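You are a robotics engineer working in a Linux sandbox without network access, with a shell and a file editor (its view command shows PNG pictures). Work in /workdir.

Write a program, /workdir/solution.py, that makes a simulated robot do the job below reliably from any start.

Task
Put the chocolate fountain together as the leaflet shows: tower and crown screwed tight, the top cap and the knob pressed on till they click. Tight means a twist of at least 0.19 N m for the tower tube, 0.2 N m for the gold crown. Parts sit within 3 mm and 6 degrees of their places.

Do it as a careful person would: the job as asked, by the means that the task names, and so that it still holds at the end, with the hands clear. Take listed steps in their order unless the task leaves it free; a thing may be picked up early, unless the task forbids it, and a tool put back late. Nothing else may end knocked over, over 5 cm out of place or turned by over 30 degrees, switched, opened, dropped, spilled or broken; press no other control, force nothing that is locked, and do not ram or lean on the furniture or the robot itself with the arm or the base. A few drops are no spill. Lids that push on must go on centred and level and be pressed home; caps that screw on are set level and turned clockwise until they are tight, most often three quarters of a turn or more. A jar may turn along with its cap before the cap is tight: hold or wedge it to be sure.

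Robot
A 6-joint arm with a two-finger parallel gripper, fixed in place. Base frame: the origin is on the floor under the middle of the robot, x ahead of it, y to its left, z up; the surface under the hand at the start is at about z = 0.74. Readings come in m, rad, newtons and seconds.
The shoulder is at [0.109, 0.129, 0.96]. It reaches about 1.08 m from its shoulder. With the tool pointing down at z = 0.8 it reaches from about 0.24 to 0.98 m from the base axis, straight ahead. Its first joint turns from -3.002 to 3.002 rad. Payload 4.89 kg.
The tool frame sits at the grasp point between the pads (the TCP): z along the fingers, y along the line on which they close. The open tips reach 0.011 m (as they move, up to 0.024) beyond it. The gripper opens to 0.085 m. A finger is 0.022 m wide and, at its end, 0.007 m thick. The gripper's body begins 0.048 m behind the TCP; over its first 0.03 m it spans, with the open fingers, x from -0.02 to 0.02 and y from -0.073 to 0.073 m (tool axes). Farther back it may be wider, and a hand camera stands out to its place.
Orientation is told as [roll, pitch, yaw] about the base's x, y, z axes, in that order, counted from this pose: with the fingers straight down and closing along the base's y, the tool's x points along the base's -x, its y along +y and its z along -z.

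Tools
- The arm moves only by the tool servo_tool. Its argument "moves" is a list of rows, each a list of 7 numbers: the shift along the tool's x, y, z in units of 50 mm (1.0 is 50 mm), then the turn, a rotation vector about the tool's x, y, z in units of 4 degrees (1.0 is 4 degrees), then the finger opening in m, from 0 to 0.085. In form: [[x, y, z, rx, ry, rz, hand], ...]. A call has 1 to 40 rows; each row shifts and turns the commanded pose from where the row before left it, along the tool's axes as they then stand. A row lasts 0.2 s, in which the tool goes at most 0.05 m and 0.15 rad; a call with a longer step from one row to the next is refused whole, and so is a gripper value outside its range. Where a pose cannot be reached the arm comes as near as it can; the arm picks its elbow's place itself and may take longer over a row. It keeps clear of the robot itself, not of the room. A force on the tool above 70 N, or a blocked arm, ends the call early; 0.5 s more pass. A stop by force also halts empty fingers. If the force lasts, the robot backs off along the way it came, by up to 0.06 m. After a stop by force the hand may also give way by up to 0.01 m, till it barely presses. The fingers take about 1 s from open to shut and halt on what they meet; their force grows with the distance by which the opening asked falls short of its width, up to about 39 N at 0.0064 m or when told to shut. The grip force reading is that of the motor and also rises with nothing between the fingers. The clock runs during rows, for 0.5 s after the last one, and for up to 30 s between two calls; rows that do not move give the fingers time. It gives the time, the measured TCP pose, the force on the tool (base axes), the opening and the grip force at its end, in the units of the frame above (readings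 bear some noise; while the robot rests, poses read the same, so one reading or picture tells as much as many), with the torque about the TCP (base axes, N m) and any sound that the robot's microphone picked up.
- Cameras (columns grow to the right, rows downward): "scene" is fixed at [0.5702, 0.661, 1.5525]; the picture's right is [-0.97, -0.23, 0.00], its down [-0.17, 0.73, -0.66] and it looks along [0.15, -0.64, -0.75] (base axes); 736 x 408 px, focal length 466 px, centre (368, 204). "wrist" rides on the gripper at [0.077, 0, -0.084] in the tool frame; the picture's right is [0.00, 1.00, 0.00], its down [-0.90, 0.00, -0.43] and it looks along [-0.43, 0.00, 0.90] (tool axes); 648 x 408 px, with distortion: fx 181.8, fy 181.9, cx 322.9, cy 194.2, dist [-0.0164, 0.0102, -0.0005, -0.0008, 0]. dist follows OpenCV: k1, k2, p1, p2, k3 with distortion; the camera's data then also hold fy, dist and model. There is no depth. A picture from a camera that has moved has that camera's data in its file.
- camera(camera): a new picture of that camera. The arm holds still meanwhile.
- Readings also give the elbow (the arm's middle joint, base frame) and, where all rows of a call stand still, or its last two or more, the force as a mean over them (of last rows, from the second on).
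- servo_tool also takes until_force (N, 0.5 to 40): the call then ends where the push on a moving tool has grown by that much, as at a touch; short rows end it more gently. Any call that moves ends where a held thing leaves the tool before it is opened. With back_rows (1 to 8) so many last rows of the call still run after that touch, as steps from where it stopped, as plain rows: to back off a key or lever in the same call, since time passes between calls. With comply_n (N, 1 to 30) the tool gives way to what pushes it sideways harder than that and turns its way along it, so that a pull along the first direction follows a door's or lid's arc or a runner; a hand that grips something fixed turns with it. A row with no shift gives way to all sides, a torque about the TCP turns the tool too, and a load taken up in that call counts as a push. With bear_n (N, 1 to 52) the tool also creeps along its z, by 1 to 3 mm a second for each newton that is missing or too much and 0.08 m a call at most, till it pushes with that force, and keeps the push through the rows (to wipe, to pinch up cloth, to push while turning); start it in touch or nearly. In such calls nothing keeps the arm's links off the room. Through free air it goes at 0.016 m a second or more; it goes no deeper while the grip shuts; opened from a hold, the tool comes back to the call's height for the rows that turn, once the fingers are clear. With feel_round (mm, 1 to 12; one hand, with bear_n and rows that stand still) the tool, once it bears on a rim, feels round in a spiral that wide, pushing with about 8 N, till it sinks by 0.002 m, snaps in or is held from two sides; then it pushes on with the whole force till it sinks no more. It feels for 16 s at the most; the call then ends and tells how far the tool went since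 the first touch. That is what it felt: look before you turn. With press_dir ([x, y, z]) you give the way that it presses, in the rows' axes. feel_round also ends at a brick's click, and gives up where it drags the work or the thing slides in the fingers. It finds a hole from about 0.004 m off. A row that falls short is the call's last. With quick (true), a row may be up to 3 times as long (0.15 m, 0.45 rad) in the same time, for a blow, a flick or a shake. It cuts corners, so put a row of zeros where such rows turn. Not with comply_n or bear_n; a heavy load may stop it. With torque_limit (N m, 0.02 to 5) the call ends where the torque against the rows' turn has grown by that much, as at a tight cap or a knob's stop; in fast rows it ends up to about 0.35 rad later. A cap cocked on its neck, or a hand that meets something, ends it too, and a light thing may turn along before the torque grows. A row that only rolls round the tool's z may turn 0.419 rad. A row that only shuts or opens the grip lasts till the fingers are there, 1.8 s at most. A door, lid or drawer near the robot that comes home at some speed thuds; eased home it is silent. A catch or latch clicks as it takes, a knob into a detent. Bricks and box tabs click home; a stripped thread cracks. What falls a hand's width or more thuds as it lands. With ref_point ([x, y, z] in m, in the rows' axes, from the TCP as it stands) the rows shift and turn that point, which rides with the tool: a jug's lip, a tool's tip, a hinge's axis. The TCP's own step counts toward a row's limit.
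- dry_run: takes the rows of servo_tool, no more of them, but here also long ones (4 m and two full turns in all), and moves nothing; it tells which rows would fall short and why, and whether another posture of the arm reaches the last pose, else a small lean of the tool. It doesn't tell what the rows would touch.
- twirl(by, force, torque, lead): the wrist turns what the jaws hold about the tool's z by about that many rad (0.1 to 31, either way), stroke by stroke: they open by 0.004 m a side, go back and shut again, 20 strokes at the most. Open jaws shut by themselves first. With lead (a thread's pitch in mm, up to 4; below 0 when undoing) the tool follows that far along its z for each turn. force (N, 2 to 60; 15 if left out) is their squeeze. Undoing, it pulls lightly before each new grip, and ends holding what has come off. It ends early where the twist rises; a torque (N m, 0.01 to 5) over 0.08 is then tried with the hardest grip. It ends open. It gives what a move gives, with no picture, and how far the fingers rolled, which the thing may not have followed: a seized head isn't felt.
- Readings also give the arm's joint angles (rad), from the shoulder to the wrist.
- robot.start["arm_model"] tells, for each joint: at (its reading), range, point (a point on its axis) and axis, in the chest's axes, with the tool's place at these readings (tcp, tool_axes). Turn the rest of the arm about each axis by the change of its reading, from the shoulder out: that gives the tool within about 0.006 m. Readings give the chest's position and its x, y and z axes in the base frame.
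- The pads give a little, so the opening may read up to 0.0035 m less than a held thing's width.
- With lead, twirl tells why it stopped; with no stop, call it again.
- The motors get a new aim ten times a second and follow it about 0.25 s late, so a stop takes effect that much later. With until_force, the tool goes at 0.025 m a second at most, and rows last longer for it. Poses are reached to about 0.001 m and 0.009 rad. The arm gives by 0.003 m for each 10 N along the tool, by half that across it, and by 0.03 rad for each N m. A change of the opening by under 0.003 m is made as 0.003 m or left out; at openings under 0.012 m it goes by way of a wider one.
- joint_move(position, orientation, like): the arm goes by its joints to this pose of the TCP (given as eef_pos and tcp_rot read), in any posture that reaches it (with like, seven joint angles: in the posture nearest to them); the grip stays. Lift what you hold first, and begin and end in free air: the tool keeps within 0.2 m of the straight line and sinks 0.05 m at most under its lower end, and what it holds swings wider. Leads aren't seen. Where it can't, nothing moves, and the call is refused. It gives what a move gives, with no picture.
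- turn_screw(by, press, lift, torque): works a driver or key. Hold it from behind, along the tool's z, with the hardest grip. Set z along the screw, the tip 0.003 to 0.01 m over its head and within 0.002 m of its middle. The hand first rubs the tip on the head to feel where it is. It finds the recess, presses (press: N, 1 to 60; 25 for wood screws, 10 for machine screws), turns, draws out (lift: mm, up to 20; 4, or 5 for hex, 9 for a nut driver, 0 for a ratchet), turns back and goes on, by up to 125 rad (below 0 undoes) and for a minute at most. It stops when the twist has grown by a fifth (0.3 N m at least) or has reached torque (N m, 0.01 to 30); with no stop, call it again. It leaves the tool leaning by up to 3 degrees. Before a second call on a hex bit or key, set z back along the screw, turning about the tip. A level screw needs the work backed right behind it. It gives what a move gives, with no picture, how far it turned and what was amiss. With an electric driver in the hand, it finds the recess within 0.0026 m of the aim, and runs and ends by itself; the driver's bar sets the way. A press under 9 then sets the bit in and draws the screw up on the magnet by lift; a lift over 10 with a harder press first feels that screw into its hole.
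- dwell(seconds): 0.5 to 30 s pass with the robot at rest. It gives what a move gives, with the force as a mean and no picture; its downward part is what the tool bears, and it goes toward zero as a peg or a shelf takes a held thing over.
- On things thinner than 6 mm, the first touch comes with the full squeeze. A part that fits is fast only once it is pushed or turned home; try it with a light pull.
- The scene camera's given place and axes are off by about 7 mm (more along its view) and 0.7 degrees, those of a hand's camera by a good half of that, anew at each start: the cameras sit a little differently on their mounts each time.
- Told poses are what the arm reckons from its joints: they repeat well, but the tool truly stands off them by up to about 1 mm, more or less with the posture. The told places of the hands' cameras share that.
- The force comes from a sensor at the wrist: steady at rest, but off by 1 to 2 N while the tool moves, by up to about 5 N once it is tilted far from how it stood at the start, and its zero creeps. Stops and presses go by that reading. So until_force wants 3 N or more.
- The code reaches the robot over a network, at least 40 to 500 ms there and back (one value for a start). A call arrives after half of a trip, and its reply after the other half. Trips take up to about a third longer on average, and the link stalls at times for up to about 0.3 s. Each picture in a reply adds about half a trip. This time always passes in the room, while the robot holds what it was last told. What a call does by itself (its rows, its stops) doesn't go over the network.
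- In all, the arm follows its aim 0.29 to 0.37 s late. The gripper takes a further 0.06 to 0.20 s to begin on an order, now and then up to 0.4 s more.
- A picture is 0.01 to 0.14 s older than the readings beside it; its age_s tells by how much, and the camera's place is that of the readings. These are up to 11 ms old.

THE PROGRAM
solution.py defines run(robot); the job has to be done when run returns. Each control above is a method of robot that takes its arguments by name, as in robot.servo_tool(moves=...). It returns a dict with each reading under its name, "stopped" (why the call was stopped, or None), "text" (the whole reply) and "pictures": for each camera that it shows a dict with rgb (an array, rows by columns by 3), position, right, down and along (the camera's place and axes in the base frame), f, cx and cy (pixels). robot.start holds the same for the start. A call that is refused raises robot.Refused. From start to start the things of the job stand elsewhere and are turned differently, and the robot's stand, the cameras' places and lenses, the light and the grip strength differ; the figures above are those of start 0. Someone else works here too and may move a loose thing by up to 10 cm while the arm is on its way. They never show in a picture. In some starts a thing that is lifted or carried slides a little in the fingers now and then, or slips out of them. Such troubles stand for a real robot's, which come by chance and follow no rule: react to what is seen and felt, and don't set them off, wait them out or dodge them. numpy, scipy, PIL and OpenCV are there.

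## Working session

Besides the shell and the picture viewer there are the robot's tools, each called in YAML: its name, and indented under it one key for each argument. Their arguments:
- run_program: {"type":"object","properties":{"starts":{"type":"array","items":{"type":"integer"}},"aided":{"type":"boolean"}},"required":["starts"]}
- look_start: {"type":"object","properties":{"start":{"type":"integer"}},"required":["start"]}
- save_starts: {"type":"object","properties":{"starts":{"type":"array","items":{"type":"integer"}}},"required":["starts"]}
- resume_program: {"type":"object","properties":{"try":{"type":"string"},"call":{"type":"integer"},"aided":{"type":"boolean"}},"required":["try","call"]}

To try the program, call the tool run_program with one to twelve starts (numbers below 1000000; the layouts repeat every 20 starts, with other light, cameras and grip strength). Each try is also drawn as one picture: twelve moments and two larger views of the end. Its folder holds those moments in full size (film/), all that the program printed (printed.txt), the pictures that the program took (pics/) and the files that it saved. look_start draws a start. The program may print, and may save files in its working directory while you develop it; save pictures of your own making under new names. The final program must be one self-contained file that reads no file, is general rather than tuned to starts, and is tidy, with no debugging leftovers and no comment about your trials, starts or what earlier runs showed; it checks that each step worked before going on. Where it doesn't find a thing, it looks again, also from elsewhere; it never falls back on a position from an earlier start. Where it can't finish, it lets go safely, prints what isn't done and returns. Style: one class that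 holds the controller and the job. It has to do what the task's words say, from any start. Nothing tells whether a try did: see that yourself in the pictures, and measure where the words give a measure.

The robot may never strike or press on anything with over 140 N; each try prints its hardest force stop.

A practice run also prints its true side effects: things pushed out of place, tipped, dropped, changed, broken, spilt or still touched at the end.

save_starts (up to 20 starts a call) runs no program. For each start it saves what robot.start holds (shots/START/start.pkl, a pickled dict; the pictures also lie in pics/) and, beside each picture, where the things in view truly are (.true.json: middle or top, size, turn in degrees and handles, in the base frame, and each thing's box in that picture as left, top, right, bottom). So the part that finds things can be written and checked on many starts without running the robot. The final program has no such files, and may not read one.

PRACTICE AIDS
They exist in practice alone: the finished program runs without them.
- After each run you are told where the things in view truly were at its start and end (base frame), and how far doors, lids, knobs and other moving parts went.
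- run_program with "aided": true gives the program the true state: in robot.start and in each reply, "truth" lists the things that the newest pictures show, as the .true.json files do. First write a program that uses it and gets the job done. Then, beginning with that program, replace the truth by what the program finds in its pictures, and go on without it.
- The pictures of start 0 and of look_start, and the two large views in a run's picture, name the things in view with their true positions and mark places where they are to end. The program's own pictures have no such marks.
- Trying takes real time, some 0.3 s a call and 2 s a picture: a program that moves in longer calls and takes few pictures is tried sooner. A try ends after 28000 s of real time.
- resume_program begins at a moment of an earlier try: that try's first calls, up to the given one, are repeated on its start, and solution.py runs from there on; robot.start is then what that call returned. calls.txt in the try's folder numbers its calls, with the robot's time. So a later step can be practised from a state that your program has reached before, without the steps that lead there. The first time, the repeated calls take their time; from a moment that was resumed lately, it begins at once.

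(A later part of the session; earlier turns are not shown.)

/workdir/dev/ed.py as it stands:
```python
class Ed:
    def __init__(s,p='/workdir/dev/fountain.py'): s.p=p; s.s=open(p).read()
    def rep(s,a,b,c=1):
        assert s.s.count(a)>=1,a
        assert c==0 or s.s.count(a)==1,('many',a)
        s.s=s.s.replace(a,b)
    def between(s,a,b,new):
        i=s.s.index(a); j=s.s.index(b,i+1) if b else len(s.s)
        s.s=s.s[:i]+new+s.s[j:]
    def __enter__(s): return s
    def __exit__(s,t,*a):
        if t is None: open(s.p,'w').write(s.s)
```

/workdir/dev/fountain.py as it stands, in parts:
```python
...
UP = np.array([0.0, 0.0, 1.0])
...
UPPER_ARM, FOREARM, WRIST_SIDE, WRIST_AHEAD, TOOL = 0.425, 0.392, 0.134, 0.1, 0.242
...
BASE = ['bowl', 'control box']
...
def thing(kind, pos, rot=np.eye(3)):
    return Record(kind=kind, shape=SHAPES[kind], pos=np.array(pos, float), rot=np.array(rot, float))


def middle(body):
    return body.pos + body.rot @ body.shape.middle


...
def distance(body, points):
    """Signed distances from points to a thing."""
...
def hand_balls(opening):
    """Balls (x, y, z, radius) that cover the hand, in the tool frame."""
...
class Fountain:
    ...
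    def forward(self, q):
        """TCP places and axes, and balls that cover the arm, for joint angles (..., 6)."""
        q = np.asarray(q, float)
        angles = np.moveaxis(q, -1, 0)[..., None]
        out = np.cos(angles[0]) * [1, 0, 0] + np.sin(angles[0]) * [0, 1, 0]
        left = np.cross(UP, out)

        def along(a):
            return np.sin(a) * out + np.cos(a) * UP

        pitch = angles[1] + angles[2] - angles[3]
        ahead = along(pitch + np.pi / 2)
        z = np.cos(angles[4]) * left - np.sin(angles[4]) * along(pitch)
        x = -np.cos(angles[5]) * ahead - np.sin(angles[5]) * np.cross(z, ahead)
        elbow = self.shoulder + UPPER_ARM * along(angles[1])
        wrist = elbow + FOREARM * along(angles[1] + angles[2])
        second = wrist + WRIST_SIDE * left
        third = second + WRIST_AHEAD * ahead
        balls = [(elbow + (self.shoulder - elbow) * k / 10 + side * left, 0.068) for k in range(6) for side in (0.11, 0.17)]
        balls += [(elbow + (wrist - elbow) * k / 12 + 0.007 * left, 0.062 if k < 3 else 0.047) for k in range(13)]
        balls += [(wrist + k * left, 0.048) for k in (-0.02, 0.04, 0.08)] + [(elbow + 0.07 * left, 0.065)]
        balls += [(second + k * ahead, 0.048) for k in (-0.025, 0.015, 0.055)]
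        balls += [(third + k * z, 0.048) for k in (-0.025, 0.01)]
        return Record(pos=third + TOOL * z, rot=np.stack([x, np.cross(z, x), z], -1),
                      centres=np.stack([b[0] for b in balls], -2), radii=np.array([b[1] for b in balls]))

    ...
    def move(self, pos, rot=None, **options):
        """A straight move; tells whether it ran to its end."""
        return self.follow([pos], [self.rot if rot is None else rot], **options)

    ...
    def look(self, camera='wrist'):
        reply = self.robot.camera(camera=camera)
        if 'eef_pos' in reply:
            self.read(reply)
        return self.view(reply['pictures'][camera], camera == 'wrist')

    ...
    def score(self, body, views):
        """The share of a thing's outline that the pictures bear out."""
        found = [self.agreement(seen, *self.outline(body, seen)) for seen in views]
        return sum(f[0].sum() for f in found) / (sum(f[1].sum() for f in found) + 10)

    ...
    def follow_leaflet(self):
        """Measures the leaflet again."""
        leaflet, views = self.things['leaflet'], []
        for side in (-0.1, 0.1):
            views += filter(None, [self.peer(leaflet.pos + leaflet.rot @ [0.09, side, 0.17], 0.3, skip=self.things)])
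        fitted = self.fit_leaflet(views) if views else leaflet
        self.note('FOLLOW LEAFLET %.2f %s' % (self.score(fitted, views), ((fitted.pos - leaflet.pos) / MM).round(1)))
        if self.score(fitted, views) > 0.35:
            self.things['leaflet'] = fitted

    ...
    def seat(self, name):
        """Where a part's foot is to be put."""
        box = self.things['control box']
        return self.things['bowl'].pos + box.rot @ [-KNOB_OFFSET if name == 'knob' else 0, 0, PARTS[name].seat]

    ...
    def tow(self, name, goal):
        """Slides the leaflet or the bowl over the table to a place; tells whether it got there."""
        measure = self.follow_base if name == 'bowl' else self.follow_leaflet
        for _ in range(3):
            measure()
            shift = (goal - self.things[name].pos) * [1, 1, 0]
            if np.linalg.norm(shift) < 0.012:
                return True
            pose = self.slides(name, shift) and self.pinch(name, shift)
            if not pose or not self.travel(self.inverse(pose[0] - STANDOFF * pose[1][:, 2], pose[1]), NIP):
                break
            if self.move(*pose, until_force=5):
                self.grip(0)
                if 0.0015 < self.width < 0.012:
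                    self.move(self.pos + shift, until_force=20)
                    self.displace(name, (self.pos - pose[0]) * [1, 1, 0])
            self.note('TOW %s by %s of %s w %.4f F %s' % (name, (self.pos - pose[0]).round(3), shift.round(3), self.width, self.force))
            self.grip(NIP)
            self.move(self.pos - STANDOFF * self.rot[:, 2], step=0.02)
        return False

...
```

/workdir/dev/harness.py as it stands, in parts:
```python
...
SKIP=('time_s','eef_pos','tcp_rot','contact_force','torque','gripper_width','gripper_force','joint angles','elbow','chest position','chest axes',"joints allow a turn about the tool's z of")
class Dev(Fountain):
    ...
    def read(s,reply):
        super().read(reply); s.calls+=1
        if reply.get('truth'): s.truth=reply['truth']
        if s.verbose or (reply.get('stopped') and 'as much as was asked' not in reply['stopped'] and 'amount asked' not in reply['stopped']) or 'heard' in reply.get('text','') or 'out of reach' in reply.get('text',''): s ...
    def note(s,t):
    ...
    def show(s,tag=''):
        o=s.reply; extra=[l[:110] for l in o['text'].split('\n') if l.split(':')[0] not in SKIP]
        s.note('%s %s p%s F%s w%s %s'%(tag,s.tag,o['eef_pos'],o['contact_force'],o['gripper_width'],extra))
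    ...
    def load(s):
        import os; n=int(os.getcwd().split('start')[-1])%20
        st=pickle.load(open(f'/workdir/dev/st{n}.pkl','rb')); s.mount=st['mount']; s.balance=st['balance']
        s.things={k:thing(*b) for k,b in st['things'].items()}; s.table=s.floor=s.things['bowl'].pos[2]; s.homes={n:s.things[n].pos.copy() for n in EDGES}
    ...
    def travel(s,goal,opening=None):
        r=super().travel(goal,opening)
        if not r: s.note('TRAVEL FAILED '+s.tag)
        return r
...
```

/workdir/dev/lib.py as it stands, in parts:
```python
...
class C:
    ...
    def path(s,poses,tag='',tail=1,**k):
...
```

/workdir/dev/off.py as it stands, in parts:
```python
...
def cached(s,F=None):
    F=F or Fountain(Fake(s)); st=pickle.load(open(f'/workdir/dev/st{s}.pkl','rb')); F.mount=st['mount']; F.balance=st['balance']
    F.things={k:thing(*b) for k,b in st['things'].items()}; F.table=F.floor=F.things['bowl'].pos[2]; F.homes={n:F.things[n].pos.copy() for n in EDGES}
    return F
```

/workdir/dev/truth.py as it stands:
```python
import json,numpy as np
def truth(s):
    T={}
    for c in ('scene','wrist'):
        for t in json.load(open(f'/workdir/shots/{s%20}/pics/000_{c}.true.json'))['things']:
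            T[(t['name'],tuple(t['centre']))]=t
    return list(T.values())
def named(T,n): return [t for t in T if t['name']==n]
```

View /tmp/v/a.png

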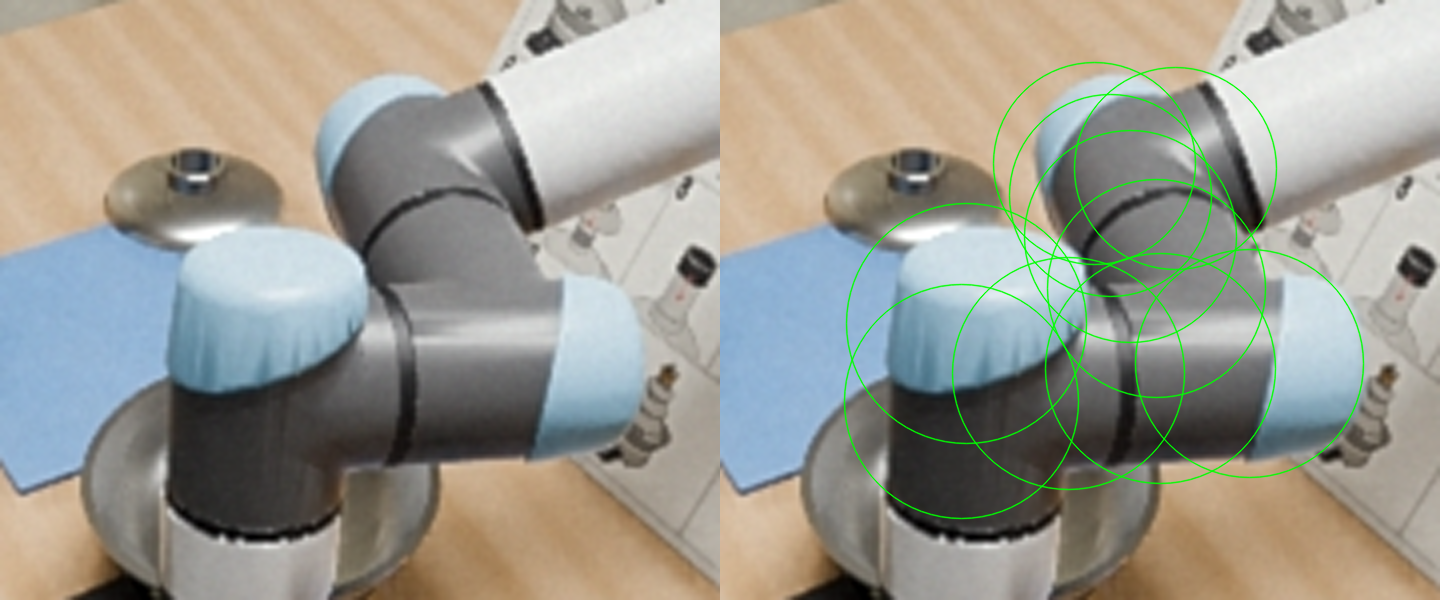

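```bash
cd /workdir && cat > /tmp/t49.py <<'EOF'
import sys; sys.path.insert(0,'/workdir/dev')
from off import *
F=cached(11); q=np.array([-0.307,1.138,0.757,2.018,1.342,2.065]); a=F.forward(q); print(a.pos)
T=thing('tube',F.seat('tube')-0.006*UP)
print((distance(T,a.centres)*1e3).round()[20:]); print(a.centres[24:].round(3))
print(F.robot.start['arm_model']['point'],F.forward(np.delete(F.robot.start['arm_model']['at'],2)).centres[[0,12,24,25,29,32]].round(3))
EOF
python3 /tmp/t49.py
cat > solution.py <<'EOF'
import sys; sys.path.insert(0,'/workdir/dev')
from harness import *
def run(robot):
    F=Dev(robot); F.load(); L=F.things['leaflet']; ridge=L.pos+L.rot@[0.1435,0,0.264]
    def wrist(q):
        out=np.array([np.cos(q[0]),np.sin(q[0]),0]); al=lambda a:np.sin(a)*out+np.cos(a)*UP
        return F.shoulder+UPPER_ARM*al(q[1])+FOREARM*al(q[1]+q[2])
    def solve(q1,r,z,pitch,q5):
        b=z-0.96; q3=np.arccos((r*r+b*b-UPPER_ARM**2-FOREARM**2)/(2*UPPER_ARM*FOREARM))
        q2=np.arctan2(r,b)-np.arctan2(FOREARM*np.sin(q3),UPPER_ARM+FOREARM*np.cos(q3)); return np.array([q1,q2,q3,q2+q3-pitch,q5,0])
    q1=-0.5; out=np.array([np.cos(q1),np.sin(q1),0]); n=L.rot[:,0]; r0=((ridge-F.shoulder)@n)/(out@n)
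    for dr in (-0.05,-0.03,-0.01,0.01,0.03):
        mk=lambda z:solve(q1,r0+dr,z,-1.7,1.57)
        if not F.travel(mk(1.11)): print('no'); continue
        for z in np.arange(1.095,1.0,-0.004):
            p=F.forward(mk(z)); F.move(p.pos,p.rot)
            T=[l for l in F.reply['text'].split('\n') if 'leant' in l]
            if T or F.reply['stopped']:
                arm=F.forward(F.joints); g=distance(L,arm.centres)-arm.radii; print(dr,'wrist over ridge',(wrist(F.joints)[2]-ridge[2]).round(3),'gap',(g.min()*1e3).round(),g.argmin(),T); break
        p=F.forward(mk(1.11)); F.move(p.pos,p.rot)
    F.look('scene'); print([(t['centre'],t['yaw']) for t in F.truth if 'leaf' in t['name']])
EOF
```

```text
[ 0.96123103 -0.08755924  0.79173262]
[144. 120. 101.  84.  67.  68.  76.  81. 391. 113. 102.  99. 105. 100.]
[[ 0.784 -0.222  1.013]
 [ 0.776 -0.248  1.013]
 [ 0.794 -0.191  1.013]
 [ 0.806 -0.153  1.013]
 [ 0.449 -0.05   1.138]
 [ 0.799 -0.094  1.01 ]
 [ 0.837 -0.106  1.015]
 [ 0.875 -0.118  1.02 ]
 [ 0.913 -0.136  1.05 ]
 [ 0.919 -0.129  1.016]]
[[0.06, 0.0, 0.0], [0.1674, 0.0867, 0.0], [0.1674, 0.0867, 0.0], [0.0028, 0.082, 0.4131], [0.2454, -0.2185, 0.3459], [0.3442, -0.1387, 0.3459], [0.407, -0.2166, 0.2459]] [[ 0.083  0.147  1.373]
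 [ 0.003  0.082  1.373]
 [ 0.245 -0.219  1.306]
 [ 0.224 -0.235  1.306]
 [ 0.329 -0.119  1.306]
 [ 0.407 -0.217  1.331]]
```

run_program:
  starts: [11]
  aided: true

```text
start 11: the program ran to its end; ended at 57 s after 56 calls; force stops 0; side effects: none; picture: runs/036_start11/film.png
truly, at the start (base frame, m): fountain base middle [0.876, -0.253, 0.789], turned 92.0 degrees; auger middle [0.751, -0.427, 0.837], turned 89.0 degrees; pierced guard ring middle [0.874, -0.428, 0.761], turned 71.0 degrees; large fountain tier middle [0.698, -0.605, 0.762], turned -123.0 degrees; black spacer middle [0.692, -0.399, 0.756], turned 172.0 degrees; middle fountain tier middle [0.74, 0.005, 0.765], turned 91.0 degrees; black spacer middle [0.919, 0.049, 0.759], turned 78.0 degrees; small fountain tier middle [0.938, -0.532, 0.764], turned 3.0 degrees; tower tube middle [0.639, -0.113, 0.76], turned 2.0 degrees; gold crown middle [0.806, -0.095, 0.761], turned 84.0 degrees; white top cap middle [0.831, -0.014, 0.761], turned 62.0 degrees; red knob middle [0.83, 0.103, 0.749], turned -35.0 degrees; fountain leaflet middle [0.531, -0.253, 0.873], turned 94.0 degrees
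truly, at the end (base frame, m): fountain base middle [0.876, -0.253, 0.789], turned 92.0 degrees; auger middle [0.751, -0.427, 0.837], turned 89.0 degrees; pierced guard ring middle [0.874, -0.428, 0.761], turned 71.0 degrees; large fountain tier middle [0.698, -0.605, 0.762], turned -123.0 degrees; black spacer middle [0.692, -0.399, 0.756], turned 172.0 degrees; middle fountain tier middle [0.74, 0.005, 0.765], turned 91.0 degrees; black spacer middle [0.919, 0.049, 0.759], turned 78.0 degrees; small fountain tier middle [0.938, -0.532, 0.764], turned 3.0 degrees; tower tube middle [0.641, -0.113, 0.76], turned 0.0 degrees; gold crown middle [0.806, -0.095, 0.761], turned 84.0 degrees; white top cap middle [0.831, -0.014, 0.761], turned 62.0 degrees; red knob middle [0.83, 0.103, 0.749], turned -35.0 degrees
-0.05 wrist over ridge 0.054 gap -5.0 29 ['the forearm leant on something, up to 15 N']
-0.03 wrist over ridge 0.062 gap 12.0 26 ['the forearm leant on something, up to 11 N']
-0.01 wrist over ridge 0.064 gap 14.0 24 ['the forearm leant on something, up to 11 N']
0.01 wrist over ridge 0.061 gap 12.0 25 ['the forearm leant on something, up to 6 N']
0.03 wrist over ridge 0.05 gap 4.0 25 ['the forearm leant on something, up to 8 N']
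[]
```

```bash
cd /workdir && cat > solution.py <<'EOF'
import sys; sys.path.insert(0,'/workdir/dev')
from harness import *
def run(robot):
    F=Dev(robot); F.load(); F.opening=0.0; F.things={k:F.things[k] for k in BASE+['leaflet']}; F.things['tube']=thing('tube',F.seat('tube'))
    F.move(F.pos+0.1*UP)
    tip=np.array([0.846,-0.2545,0.98]); v=tip-F.shoulder; R=np.hypot(*v[:2]); a=np.arctan2(v[1],v[0])
    def solve(q1,r,z,pitch,q5):
        b=z-0.96; q3=np.arccos((r*r+b*b-UPPER_ARM**2-FOREARM**2)/(2*UPPER_ARM*FOREARM))
        q2=np.arctan2(r,b)-np.arctan2(FOREARM*np.sin(q3),UPPER_ARM+FOREARM*np.cos(q3)); return np.array([q1,q2,q3,q2+q3-pitch,q5,0])
    for lat in (-0.07,-0.05,-0.025,0.0,0.03,0.06,0.09):
        q1=a-np.arcsin(lat/R); r=np.sqrt(R*R-lat*lat)-0.03
        mk=lambda z:solve(q1,r,z,-1.5,1.57)
        if not F.travel(mk(1.09)): print('no'); continue
        for z in np.arange(1.06,0.99,-0.004):
            p=F.forward(mk(z)); F.move(p.pos,p.rot)
            T=[l for l in F.reply['text'].split('\n') if 'leant' in l]
            if T or F.reply['stopped']:
                w=F.forward(F.joints).centres[24]; print(lat,(w[2]-0.98).round(3),T[0][-8:]); break
        else: print(lat,'free')
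        p=F.forward(mk(1.09)); F.move(p.pos,p.rot)
EOF
```

```text
(no output)
```

resume_program:
  try: "033_start51"
  call: 119
  aided: true

```text
start 51: the program ran to its end; ended at 347 s after 83 calls; force stops 0; side effects: fo guard is still touched; picture: runs/037_start51/film.png
truly, at the start (base frame, m): fountain base middle [0.875, -0.253, 0.789], turned 92.0 degrees; auger middle [0.75, -0.427, 0.837], turned 89.0 degrees; pierced guard ring middle [0.873, -0.428, 0.761], turned 71.0 degrees; large fountain tier middle [0.698, -0.606, 0.762], turned -123.0 degrees; black spacer middle [0.692, -0.399, 0.756], turned 172.0 degrees; middle fountain tier middle [0.74, 0.005, 0.765], turned 91.0 degrees; black spacer middle [0.919, 0.049, 0.759], turned 78.0 degrees; small fountain tier middle [0.938, -0.533, 0.764], turned 3.0 degrees; tower tube middle [0.639, -0.113, 0.76], turned 2.0 degrees; gold crown middle [0.806, -0.095, 0.761], turned 84.0 degrees; white top cap middle [0.831, -0.014, 0.761], turned 62.0 degrees; red knob middle [0.83, 0.103, 0.749], turned -35.0 degrees; fountain leaflet middle [0.531, -0.253, 0.873], turned 94.0 degrees
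truly, at the end (base frame, m): fountain base middle [0.875, -0.253, 0.789], turned 92.0 degrees; auger middle [0.846, -0.255, 0.891], turned 91.0 degrees; pierced guard ring middle [1.08, -0.31, 1.172], turned -108.0 degrees; large fountain tier middle [0.698, -0.606, 0.762], turned -123.0 degrees; black spacer middle [0.692, -0.399, 0.756], turned 172.0 degrees; middle fountain tier middle [0.74, 0.005, 0.765], turned 91.0 degrees; black spacer middle [0.919, 0.049, 0.759], turned 78.0 degrees; small fountain tier middle [0.938, -0.533, 0.764], turned 3.0 degrees; tower tube middle [0.846, -0.254, 0.888], turned -91.0 degrees; gold crown middle [0.806, -0.095, 0.761], turned 84.0 degrees; white top cap middle [0.831, -0.014, 0.761], turned 62.0 degrees; red knob middle [0.83, 0.103, 0.749], turned -35.0 degrees
-0.07 free
-0.05 0.033 p to 6 N
-0.025 0.05 p to 7 N
0.0 0.057 p to 7 N
0.03 0.065 p to 5 N
0.06 0.056 p to 6 N
0.09 0.046 p to 5 N
```

```bash
cd /workdir && PYTHONPATH=dev python3 - <<'EOF'
from ed import Ed
with Ed() as e:
    e.rep("""        balls += [(wrist + k * left, 0.048) for k in (-0.02, 0.04, 0.08)] + [(elbow + 0.07 * left, 0.065)]
""","""        balls += [(wrist + 0.02 * (wrist - elbow) + 0.02 * left, 0.074), (wrist + 0.09 * left, 0.05), (elbow + 0.07 * left, 0.065)]
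""")
    e.rep("self.move(self.pos + shift, until_force=20)","self.move(self.pos + shift, until_force=35)")
    e.rep("""        if self.score(fitted, views) > 0.35:
            self.things['leaflet'] = fitted""","""        if self.score(fitted, views) > 0.35 and np.linalg.norm(middle(fitted) - middle(leaflet)) > 0.012:
            self.things['leaflet'] = fitted""")
with Ed('/workdir/dev/harness.py') as e:
    e.rep("'heard' in reply.get('text','')","'heard' in reply.get('text','') or 'leant' in reply.get('text','')")
    e.rep("if l.split(':')[0] not in SKIP]","if l.split(':')[0] not in SKIP and not l.startswith(('hardest','stops so'))]+([str(s.joints)] if 'leant' in o['text'] else [])")
EOF
cat > solution.py <<'EOF'
import sys; sys.path.insert(0,'/workdir/dev')
from harness import *
def run(robot):
    F=Dev(robot); F.load(); F.opening=0.0; F.things={k:F.things[k] for k in BASE+['leaflet']}; F.things['tube']=thing('tube',F.seat('tube'))
    F.move(F.pos+0.1*UP)
    tip=np.array([0.846,-0.2545,0.98]); v=tip-F.shoulder; R=np.hypot(*v[:2]); a=np.arctan2(v[1],v[0])
    def solve(q1,r,z,pitch,q5):
        b=z-0.96; q3=np.arccos((r*r+b*b-UPPER_ARM**2-FOREARM**2)/(2*UPPER_ARM*FOREARM))
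        q2=np.arctan2(r,b)-np.arctan2(FOREARM*np.sin(q3),UPPER_ARM+FOREARM*np.cos(q3)); return np.array([q1,q2,q3,q2+q3-pitch,q5,0])
    def probe(lat,dr,pitch,q5,z0):
        q1=a-np.arcsin(lat/R); r=np.sqrt(R*R-lat*lat)-dr
        mk=lambda z:solve(q1,r,z,pitch,q5)
        if not F.travel(mk(z0+0.03)): print('no'); return
        for z in np.arange(z0,z0-0.09,-0.004):
            p=F.forward(mk(z)); F.move(p.pos,p.rot)
            T=[l for l in F.reply['text'].split('\n') if 'leant' in l]
            if T or F.reply['stopped'] or np.linalg.norm(F.force)>8:
                arm=F.forward(F.joints); B=hand_balls(0.05); C=np.vstack([arm.centres,arm.pos+B[:,:3]@arm.rot.T]); r_=np.append(arm.radii,B[:,3])
                g=np.minimum(distance(thing('tube',F.seat('tube')-0.006*UP),C),np.linalg.norm(C-tip,axis=1)-0.003)-r_; print(lat,dr,pitch,q5,'gap',(g.min()*1e3).round(),g.argmin(),len(arm.radii),T,F.force); break
        else: print(lat,dr,'free')
        p=F.forward(mk(z0+0.03)); F.move(p.pos,p.rot)
    for c in ((0.134,-0.04,-0.6,1.57,1.08),(0.134,0.0,-0.6,1.57,1.08),(0.134,0.04,-0.6,1.57,1.06),(0.17,0.0,-0.6,1.57,1.06),(0.134,0.1,0,0.6,1.07),(0.1,0.1,0,0.6,1.07),(0.19,0.1,0,0.5,1.05),(0.134,0.14,0,0.6,1.07)): probe(*c)
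EOF
```

```text
(no output)
```

resume_program:
  try: "033_start51"
  call: 119
  aided: true

```text
start 51: the program crashed; ended at 257 s after 1 calls; force stops 0; side effects: fo guard is still touched; picture: runs/038_start51/film.png
truly, at the start (base frame, m): fountain base middle [0.875, -0.253, 0.789], turned 92.0 degrees; auger middle [0.75, -0.427, 0.837], turned 89.0 degrees; pierced guard ring middle [0.873, -0.428, 0.761], turned 71.0 degrees; large fountain tier middle [0.698, -0.606, 0.762], turned -123.0 degrees; black spacer middle [0.692, -0.399, 0.756], turned 172.0 degrees; middle fountain tier middle [0.74, 0.005, 0.765], turned 91.0 degrees; black spacer middle [0.919, 0.049, 0.759], turned 78.0 degrees; small fountain tier middle [0.938, -0.533, 0.764], turned 3.0 degrees; tower tube middle [0.639, -0.113, 0.76], turned 2.0 degrees; gold crown middle [0.806, -0.095, 0.761], turned 84.0 degrees; white top cap middle [0.831, -0.014, 0.761], turned 62.0 degrees; red knob middle [0.83, 0.103, 0.749], turned -35.0 degrees; fountain leaflet middle [0.531, -0.253, 0.873], turned 94.0 degrees
truly, at the end (base frame, m): fountain base middle [0.875, -0.253, 0.789], turned 92.0 degrees; pierced guard ring middle [0.962, -0.085, 0.904], turned 101.0 degrees; large fountain tier middle [0.698, -0.606, 0.762], turned -123.0 degrees; black spacer middle [0.692, -0.399, 0.756], turned 172.0 degrees; middle fountain tier middle [0.74, 0.005, 0.765], turned 91.0 degrees; black spacer middle [0.919, 0.049, 0.759], turned 78.0 degrees; small fountain tier middle [0.938, -0.533, 0.764], turned 3.0 degrees; gold crown middle [0.806, -0.095, 0.761], turned 84.0 degrees; white top cap middle [0.831, -0.014, 0.761], turned 62.0 degrees;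 red knob middle [0.83, 0.103, 0.749], turned -35.0 degrees; blue peg board middle [0.81, -0.024, 0.752], turned 90.0 degrees
solution.py:8: RuntimeWarning: invalid value encountered in arccos
  b=z-0.96; q3=np.arccos((r*r+b*b-UPPER_ARM**2-FOREARM**2)/(2*UPPER_ARM*FOREARM))
  r = _umath_linalg.det(a, signature=signature)
Traceback (most recent call last):
  File "solution.py", line 22, in run
    for c in ((0.134,-0.04,-0.6,1.57,1.08),(0.134,0.0,-0.6,1.57,1.08),(0.134,0.04,-0.6,1.57,1.06),(0.17,0.0,-0.6,1.57,1.06),(0.134,0.1,0,0.6,1.07),(0.1,0.1,0,0.6,1.07),(0.19,0.1,0,0.5,1.05),(0.134,0.14,0,0.6,1.07)): probe(*c)
                                                                                                                                                                                                                        ~~~~~^^^^
  File "solution.py", line 15, in probe
    p=F.forward(mk(z)); F.move(p.pos,p.rot)
                        ~~~~~~^^^^^^^^^^^^^
  File "/workdir/dev/fountain.py", line 432, in move
    return self.follow([pos], [self.rot if rot is None else rot], **options)
           ~~~~~~~~~~~^^^^^^^^^^^^^^^^^^^^^^^^^^^^^^^^^^^^^^^^^^^^^^^^^^^^^^
  File "/workdir/dev/fountain.py", line 418, in follow
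    rot = Rotation.from_matrix(np.vstack([self.rot[None], np.reshape(rot, (-1, 3, 3))]))
  File "scipy/spatial/transform/_rotation.pyx", line 1159, in scipy.spatial.transform._rotation.Rotation.from_matrix
numpy.linalg.LinAlgError: SVD did not converge
```

```bash
cd /workdir && ls dev && wc -l dev/fountain.py && sed -n 1,330p dev/fountain.py
```

```text
__pycache__
build.py
ed.py
fountain.py
fountain_v1.py
harness.py
lib.py
mix.py
mont.py
off.py
scan.py
see.py
sim.py
st0.pkl
st1.pkl
st10.pkl
st11.pkl
st12.pkl
st13.pkl
st14.pkl
st15.pkl
st16.pkl
st17.pkl
st18.pkl
st19.pkl
st2.pkl
st3.pkl
st4.pkl
st5.pkl
st6.pkl
st7.pkl
st8.pkl
st9.pkl
stub.py
truth.py
vis.py
1624 dev/fountain.py
"""Puts the chocolate fountain together.

Everything is found by matching wire models to the edges in the pictures. Grasps, views and
routes are chosen from many candidates with a model of the arm and of what stands around.
Lengths are in metres, except in the tables of shapes, which are in millimetres.
"""
from itertools import product
from types import SimpleNamespace as Record

import cv2
import numpy as np
from scipy.spatial.transform import Rotation, Slerp

MM = 0.001
DBG = False #dev
DEG = np.pi / 180
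UP = np.array([0.0, 0.0, 1.0])
DOWNWARD = np.diag([-1.0, 1.0, -1.0])
TABLE = 0.74
OPEN = 0.085
NIP = 0.022
HALF_PAD = 0.011
STANDOFF = 0.05
HOVER = 0.014
WORK_AREA = (0.26, 0.5)
KNOB_OFFSET = 0.128
PITCH = 0.003
TIGHT = 0.27

ARM_FOOT = np.array([0.06, 0.0])
UPPER_ARM, FOREARM, WRIST_SIDE, WRIST_AHEAD, TOOL = 0.425, 0.392, 0.134, 0.1, 0.242
JOINT_LOW = np.array([-2.9, -1.6, 0.2, -1.1, 0.45, -2.98])
JOINT_HIGH = np.array([2.9, 1.9, 2.7, 4.7, 2.7, 2.98])
LENS = np.array([0.077, 0.0, -0.084])

STANDING = [0.01, 0.01, 0.002, 1e-4, 1e-4, 0.05]
LOOSE = [0.01, 0.01, 0.006, 0.2, 0.2, 0.2]
EDGE_NOISE = 1.0
CELL = 0.5 * MM
APRON = 60 * MM


def unit(v):
    return v / np.maximum(np.linalg.norm(v, axis=-1, keepdims=True), 1e-12)


def turn(vector):
    """Rotation matrices for rotation vectors of any leading shape."""
    vector = np.asarray(vector, float)
    return Rotation.from_rotvec(vector.reshape(-1, 3)).as_matrix().reshape(vector.shape + (3,))


def about(axis, angle):
    return turn(np.multiply.outer(angle, np.eye(3)['xyz'.index(axis)]))


def ramp(value, zero, one):
    return np.clip((value - zero) / (one - zero), 0, 1)


def angle_between(a, b):
    return np.arccos(np.clip(np.sum(unit(a) * unit(b), -1), -1, 1))


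def shape(section, half_width=None, rims=(), faint=(), walls=(), lines=(), colour=None, spots=()):
    """A body: its section is turned about z, or drawn out along y by half_width each way.

    rims are circles (radius, height), walls are chains of (radius, height) that give
    silhouettes, lines are straight edges. The result holds a table of signed distances.
    """
    section = np.array(section, float) * MM
    outlines = [section] if half_width else [section, section * [-1, 1]]
    low = np.min(outlines, (0, 1)) - APRON
    size = np.ceil((np.max(outlines, (0, 1)) + APRON - low) / CELL).astype(int)
    solid = np.zeros(size[::-1], np.uint8)
    for outline in outlines:
        cv2.fillPoly(solid, [np.round((outline - low) / CELL).astype(np.int32)], 1)
    inside = cv2.distanceTransform(solid, cv2.DIST_L2, 5)
    outside = cv2.distanceTransform(1 - solid, cv2.DIST_L2, 5)
    points, tangents, strips = [np.zeros((0, 3))], [np.zeros((0, 3))], [np.zeros((0, 4))]
    for radius, height in (*rims, *faint):
        a = np.linspace(0, 2 * np.pi, int(14 + radius * 0.9), endpoint=False)
        points.append(np.c_[radius * np.cos(a), radius * np.sin(a), height + 0 * a] * MM)
        tangents.append(np.c_[-np.sin(a), np.cos(a), 0 * a])
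    for a, b in np.array(lines, float).reshape(-1, 2, 3):
        n = int(np.clip(np.linalg.norm(b - a) / 5, 3, 24))
        points.append((a + np.outer(np.arange(n) + 0.5, b - a) / n) * MM)
        tangents.append(np.tile(unit(b - a), (n, 1)))
    for chain in walls:
        for a, b in zip(np.array(chain[:-1], float), np.array(chain[1:], float)):
            n = int(np.ceil(np.linalg.norm(b - a) / 5))
            strips.append(np.c_[(a + np.outer(np.arange(n) + 0.5, b - a) / n) * MM, np.tile(unit(b - a), (n, 1))])
    half_width = half_width * MM if half_width else 0.0
    chain = np.vstack([np.linspace(a, b, 1 + int(np.linalg.norm(b - a) / 0.02), endpoint=False)
                       for a, b in zip(section, np.roll(section, -1, 0))])
    skin = np.insert(chain, 1, 0, axis=1)
    if half_width:
        skin = skin + np.linspace(-half_width, half_width, 8)[:, None, None] * [0, 1, 0]
    else:
        skin = skin[skin[:, 0] >= section[:, 0].max() / 3] @ about('z', np.arange(12) * np.pi / 6)
    centre = (np.min(outlines, (0, 1)) + np.max(outlines, (0, 1))) / 2
    return Record(section=section, half_width=half_width, low=low, height=section[:, 1].max(),
                  distances=(outside - np.maximum(inside - 1, 0)) * CELL,
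                  tops=np.where(solid.any(0), low[1] + (len(solid) - 1 - solid[::-1].argmax(0)) * CELL, -1),
                  middle=np.array([centre[0], 0, centre[1]]),
                  reach=np.hypot(np.linalg.norm(section - centre, axis=1).max(), half_width),
                  points=np.vstack(points), tangents=np.vstack(tangents), strips=np.vstack(strips),
                  plain=sum(map(len, points[:len(points) - len(faint)])), skin=skin.reshape(-1, 3), colour=colour, spots=np.reshape(spots, (-1, 3)) * MM)


def around(radius, height, count=10):
    return [(radius * np.cos(a), radius * np.sin(a), height) for a in np.arange(count) * 2 * np.pi / count]


def loop(*corners):
    return [(a, b) for a, b in zip(corners, corners[1:] + corners[:1])]


def ring(bore, radius, height, colour):
    return shape([(bore, 0), (radius, 0), (radius, height), (bore, height)],
                 rims=[(bore, height), (radius, height)], faint=[(bore, 0), (radius, 0)],
                 walls=[[(radius, 0), (radius, height)]], colour=colour, spots=around((bore + radius) / 2, height * 0.7))


def tier(radius):
    dome = [(21.7 + (radius - 21.7) * r, h) for r, h in ((1, 1.3), (0.9, 8), (0.66, 15.5), (0.35, 20), (0, 22))]
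    return shape(dome + [(21.7, 34), (17.25, 34), (17.25, 14), (19, 11), (radius - 15, 8), (radius - 3, 0), (radius, 0)],
                 rims=[(17.25, 34), (21.7, 34), (radius, 1.3)], faint=[(21.7, 22), (19, 11)],
                 walls=[dome + [(21.7, 34)]], colour='grey', spots=around(*dome[3]))


def board(length, width):
    x, y = length / 2, width / 2
    return shape([(-x, 0), (x, 0), (x, 8), (-x, 8)], y, lines=loop((-x, -y, 8), (x, -y, 8), (x, y, 8), (-x, y, 8)),
                 colour='blue', spots=list(product((8 - x, 0, x - 8), (8 - y, 0, y - 8), (8,))))


FLIGHT = [(12 * np.sin(2 * np.pi * t), -12 * np.cos(2 * np.pi * t), 17.7 + 21 * t) for t in np.linspace(0, 7, 71)]
SHAPES = {
    'bowl': shape([(0, 0), (72, 0), (72, 50), (95.8, 96), (95.8, 98), (89, 98), (66, 60), (20.85, 60),
                   (20.85, 74), (18.4, 74), (18.4, 62), (0, 62)], rims=[(95.8, 98), (89, 98)]),
    'control box': shape([(-152, 0), (-60, 0), (-60, 32), (-152, 32)], 32,
                         lines=loop((-92, -32, 32), (-152, -32, 32), (-152, 32, 32), (-92, 32, 32))[:3],
                         colour='black', spots=list(product((-144, -132, -120), (-24, -12, 12, 24), (32,)))),
    'leaflet': shape([(0, 0), (193, 0), (145, 263), (142, 265)], 210,
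                     lines=loop((0, -210, 1), (142, -210, 265), (142, 210, 265), (0, 210, 1)), colour='white',
                     spots=[(142 * k, y, 265 * k) for k in (0.04, 0.35, 0.65, 0.96) for y in (-200, -100, 0, 100, 200)]),
    'tier board': board(240, 220),
    'peg board': board(220, 200),
    'peg': shape([(0, 0), (13, 0), (13, 16), (0, 16)]),
    'pin': shape([(0, 0), (3, 0), (3, 9), (0, 9)], rims=[(3, 9)], faint=[(3, 0)], walls=[[(3, 0), (3, 9)]]),
    'auger': shape([(0, 0), (11.8, 0), (11.8, 165), (4, 166), (3, 178), (0, 178)], rims=[(11.7, 0), (11.7, 16.5)],
                   lines=list(zip(FLIGHT, FLIGHT[1:])), walls=[[(11.7, 0), (11.7, 16.5)], [(3.8, 166), (3.4, 176)]],
                   colour='grey', spots=[(0, 0, h) for h in range(8, 170, 16)]),
    'tube': shape([(13.25, 0), (17, 0), (17, 54), (20.3, 54), (20.3, 58), (17, 58), (17, 169), (15, 172), (13.25, 172)],
                  rims=[(16.8, 169.5), (20.3, 54), (20.3, 58), (16.8, 0.3)], faint=[(13.25, 172), (13.25, 0)],
                  walls=[[(16.9, 0), (16.9, 54)], [(16.9, 58), (16.9, 169)]],
                  colour='grey', spots=[(0, 0, h) for h in range(6, 172, 16)]),
    'guard': ring(21.7, 25.1, 26, None),
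    'spacer': ring(17.45, 20.7, 22, 'black'),
    'large tier': tier(65.75),
    'middle tier': tier(53.8),
    'small tier': tier(42.1),
    'crown': shape([(17.5, 0), (22.3, 0), (22.3, 22), (25.9, 22), (25.9, 26), (13.8, 26), (13.8, 16), (17.5, 16)],
                   rims=[(25.9, 26), (13.8, 26)], faint=[(22.3, 0), (13.8, 16)], walls=[[(22.3, 0), (22.3, 22)]],
                   colour='gold', spots=around(20, 24)),
    'cap': shape([(0, 6), (10, 6), (10, 0), (12, 0), (12, 7), (18.2, 7), (18.2, 9.5), (7.6, 9.5), (7.6, 25.5), (0, 25.5)],
                 rims=[(18.2, 9.2)], faint=[(7.6, 25.3), (10.25, 9.5), (12, 0), (10, 0), (18.2, 7)],
                 walls=[[(7.6, 10), (7.6, 25)], [(12, 0), (12, 7)]], colour='white', spots=around(14.5, 10) + around(3, 26, 3)),
    'knob': shape([(0, 0), (13.8, 0), (13.1, 16.5), (11.5, 18.5), (0, 18.5)], rims=[(11.5, 18.5), (13.8, 0)],
                  faint=[(13.1, 16.5)], walls=[[(13.8, 0), (13.1, 16.5)]], colour='red', spots=around(8, 12)),
}


def part(kind, grips, seat, caught, mouth, sure, tilts):
    """How a part is handled.

    Each of its grips gives the radius that is pinched, the height of the pads' lowest edge and a cost.
    Over the base's foot, it first meets its place at the height mouth, has entered at caught and ends at
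    seat. A close fit that scores sure or more is believed. It may rest at the given tilts, the usual one first.
    """
    return Record(kind=kind, grips=np.array(grips) * [MM, MM, 1], seat=seat * MM, caught=(caught - seat) * MM,
                  mouth=mouth * MM, sure=sure, tilts=np.array(tilts) * DEG)


TUBE_GRIPS = [(17, low, 0) for low in range(137, 64, -12)] + [(17, 149, 0.5), (17, 26, 1), (17, 4, 1)]
PARTS = {
    'auger': part('auger', [(12, 135, 0), (12, 100, 1), (12, 60, 1), (12, 20, 1)], 62, 68, 78, 0.28, (90, 73)),
    'tube': part('tube', TUBE_GRIPS, 68, 90, 240, 0.3, (92, 0)),
    'guard': part('guard', [(25, 6, 0), (25, 15, 1)], 62, 67, 240, 0.45, (0, 90)),
    'large tier': part('large tier', [(21.7, 24, 0)], 106, 208, 240, 0.42, (0, 180)),
    'lower spacer': part('spacer', [(20.7, 6, 0), (20.7, 12, 1)], 140, 222, 240, 0.42, (0, 90)),
    'middle tier': part('middle tier', [(21.7, 24, 0)], 148, 208, 240, 0.42, (0, 180)),
    'upper spacer': part('spacer', [(20.7, 6, 0), (20.7, 12, 1)], 182, 222, 240, 0.42, (0, 90)),
    'small tier': part('small tier', [(21.7, 24, 0)], 190, 208, 240, 0.42, (0, 180)),
    'crown': part('crown', [(25.9, 11, 0), (25.9, 18, 1), (22.3, -10, 2)], 230, 234, 240, 0.42, (0, 75, 180)),
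    'cap': part('cap', [(7.6, 12, 0), (7.6, 17, 1), (18.2, -3, 1)], 246, 253, 250, 0.38, (0, 120)),
    'knob': part('knob', [(13.8, 5, 0), (13.8, 10, 1), (13.8, -15, 2)], 33, 37, 46, 0.38, (0, 88, 180)),
}
RINGS = list(PARTS)[2:8]
SCREWED = ('tube', 'crown')
PRESSED = ('cap', 'knob')
SINK = {'tube': 0.006, 'crown': 0.006, 'cap': 0.002, 'knob': 0.002}
BASE = ['bowl', 'control box']
BOARDS = ['tier board', 'peg board']
PEGS = {'auger': ('tier board', [0.06, -0.075, 0.008]), 'tube': ('peg board', [0.06, 0.063, 0.008])}
EDGES = {'leaflet': [0.141, 0, 0.26], 'bowl': [0.089, 0, 0.092]}
SIDES = about('z', np.arange(48) * 7.5 * DEG)
POKES = np.array([(0, 0, 0)] + around(1.6, 0, 6) + around(3.2, 0, 12) + around(4.8, 0, 16))[:, :2] * MM


def thing(kind, pos, rot=np.eye(3)):
    return Record(kind=kind, shape=SHAPES[kind], pos=np.array(pos, float), rot=np.array(rot, float))


def middle(body):
    return body.pos + body.rot @ body.shape.middle


def flipped(body):
    """A thing turned end for end."""
    return thing(body.kind, 2 * middle(body) - body.pos, body.rot @ about('x', np.pi))


def distance(body, points):
    """Signed distances from points to a thing."""
    form, local = body.shape, (points - body.pos) @ body.rot
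    across = local[..., 0] if form.half_width else np.hypot(local[..., 0], local[..., 1])
    u, v = (across - form.low[0]) / CELL, (local[..., 2] - form.low[1]) / CELL
    rows, columns = form.distances.shape
    column, row = np.clip(u + 0.5, 0, columns - 1).astype(int), np.clip(v + 0.5, 0, rows - 1).astype(int)
    flat, beyond = form.distances[row, column], np.hypot(u - column, v - row) * CELL
    flat = np.where(beyond > CELL, np.hypot(flat, beyond), flat)
    if not form.half_width:
        return flat
    side = np.abs(local[..., 1]) - form.half_width
    return np.where((flat > 0) & (side > 0), np.hypot(flat, side), np.maximum(flat, side))


def vacant(places, bodies):
    """Whether places lie outside the footprints of the short ones among some things."""
    free = np.ones(np.shape(places)[:-1], bool)
    for body in bodies:
        if body.kind not in PEGS:
            free &= np.linalg.norm((places - middle(body))[..., :2], axis=-1) > 0.8 * body.shape.section[:, 0].max()
    return free


def upright(rot):
    """The nearest turn at which a thing's axis points up."""
    return turn(unit(np.cross(rot[:, 2], UP)) * angle_between(rot[:, 2], UP)) @ rot


def heading(rot):
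    return np.arctan2(rot[1, 0], rot[0, 0])


def finger_tip(opening):
    """How far the finger tips reach beyond the TCP."""
    return np.sqrt(0.0571 ** 2 - (opening / 2 - 0.0049) ** 2) - 0.032


def hand_balls(opening):
    """Balls (x, y, z, radius) that cover the hand, in the tool frame."""
    half, tip = opening / 2 / MM, finger_tip(opening) / MM
    swing = np.arcsin(37.6 / 57.1) - np.arcsin((half - 4.9) / 57.1)
    knuckle = np.array([30.6, -83]) + 31.8 * np.array([np.cos(swing - 0.13), np.sin(swing - 0.13)])
    joint, inner = np.array([half + 25.7, tip - 51]), np.array([half + 7.8, tip - 44.6])
    side = [(x * (11 - radius), half + radius, tip - z, radius) for x in (-1, 0, 1)
            for z, radius in ((3.5, 3.5), (7, 4.8), (12, 5.7), (19, 5.7), (26, 5.7), (33, 6))]
    side += [(x, half + y, tip - z, 0) for x in (-11, 11) for y, z in ((1, 0), (6, 0), (1, 10), (9, 10), (1, 20), (9, 20))]
    for a, b, xs, radius, n in ((inner, joint, (-7, 7), 8, 3), (joint, knuckle, (-7, 7), 8, 5),
                                (knuckle, (30.6, -83), (0,), 10, 3), (inner, (12.7, -76.6), (-13, 0, 13), 7, 6)):
        side += [(x, y, z, radius) for x in xs for y, z in np.linspace(a, b, n)]
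    side += [(x, 14, -64, 16) for x in (-4, 4)] + [(0, 12, -94, 30), (-43, 7, -95, 13), (-43, 7, -110, 13)]
    side += [(-55, 17, -84, 0)]
    side = np.array(side, float)
    middle = [(0, 0, -64, 17), (0, 0, -125, 40), (0, 0, -150, 40), (0, 0, -175, 42), (0, 0, -205, 46),
              (55, 0, -116, 12), (84, 0, -98, 23)]
    return np.vstack([side, side * [1, -1, 1, 1], middle]) * MM


class Unfinished(Exception):
    """A step of the job can't be done."""


class Slipped(Exception):
    """The held part has left the fingers."""


class Fountain:
    """Controller and job."""

    def __init__(self, robot):
        self.robot = robot
        self.shoulder = np.append(ARM_FOOT, robot.start['chest position'][2])
        self.opening = OPEN
        self.mount = np.zeros(6)
        self.balance = np.ones(3)
        self.table = TABLE
        self.floor = TABLE + 0.19
        self.things = {}
        self.homes = {}
        self.done = []
        self.mishaps = []
        self.slack = 0.0
        self.held = None
        self.clicked = False
        self.read(robot.start)

    # ------------------------------------------------------------------ arm model

    def forward(self, q):
        """TCP places and axes, and balls that cover the arm, for joint angles (..., 6)."""
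        q = np.asarray(q, float)
        angles = np.moveaxis(q, -1, 0)[..., None]
        out = np.cos(angles[0]) * [1, 0, 0] + np.sin(angles[0]) * [0, 1, 0]
        left = np.cross(UP, out)

        def along(a):
            return np.sin(a) * out + np.cos(a) * UP

        pitch = angles[1] + angles[2] - angles[3]
        ahead = along(pitch + np.pi / 2)
        z = np.cos(angles[4]) * left - np.sin(angles[4]) * along(pitch)
        x = -np.cos(angles[5]) * ahead - np.sin(angles[5]) * np.cross(z, ahead)
        elbow = self.shoulder + UPPER_ARM * along(angles[1])
        wrist = elbow + FOREARM * along(angles[1] + angles[2])
        second = wrist + WRIST_SIDE * left
        third = second + WRIST_AHEAD * ahead
```

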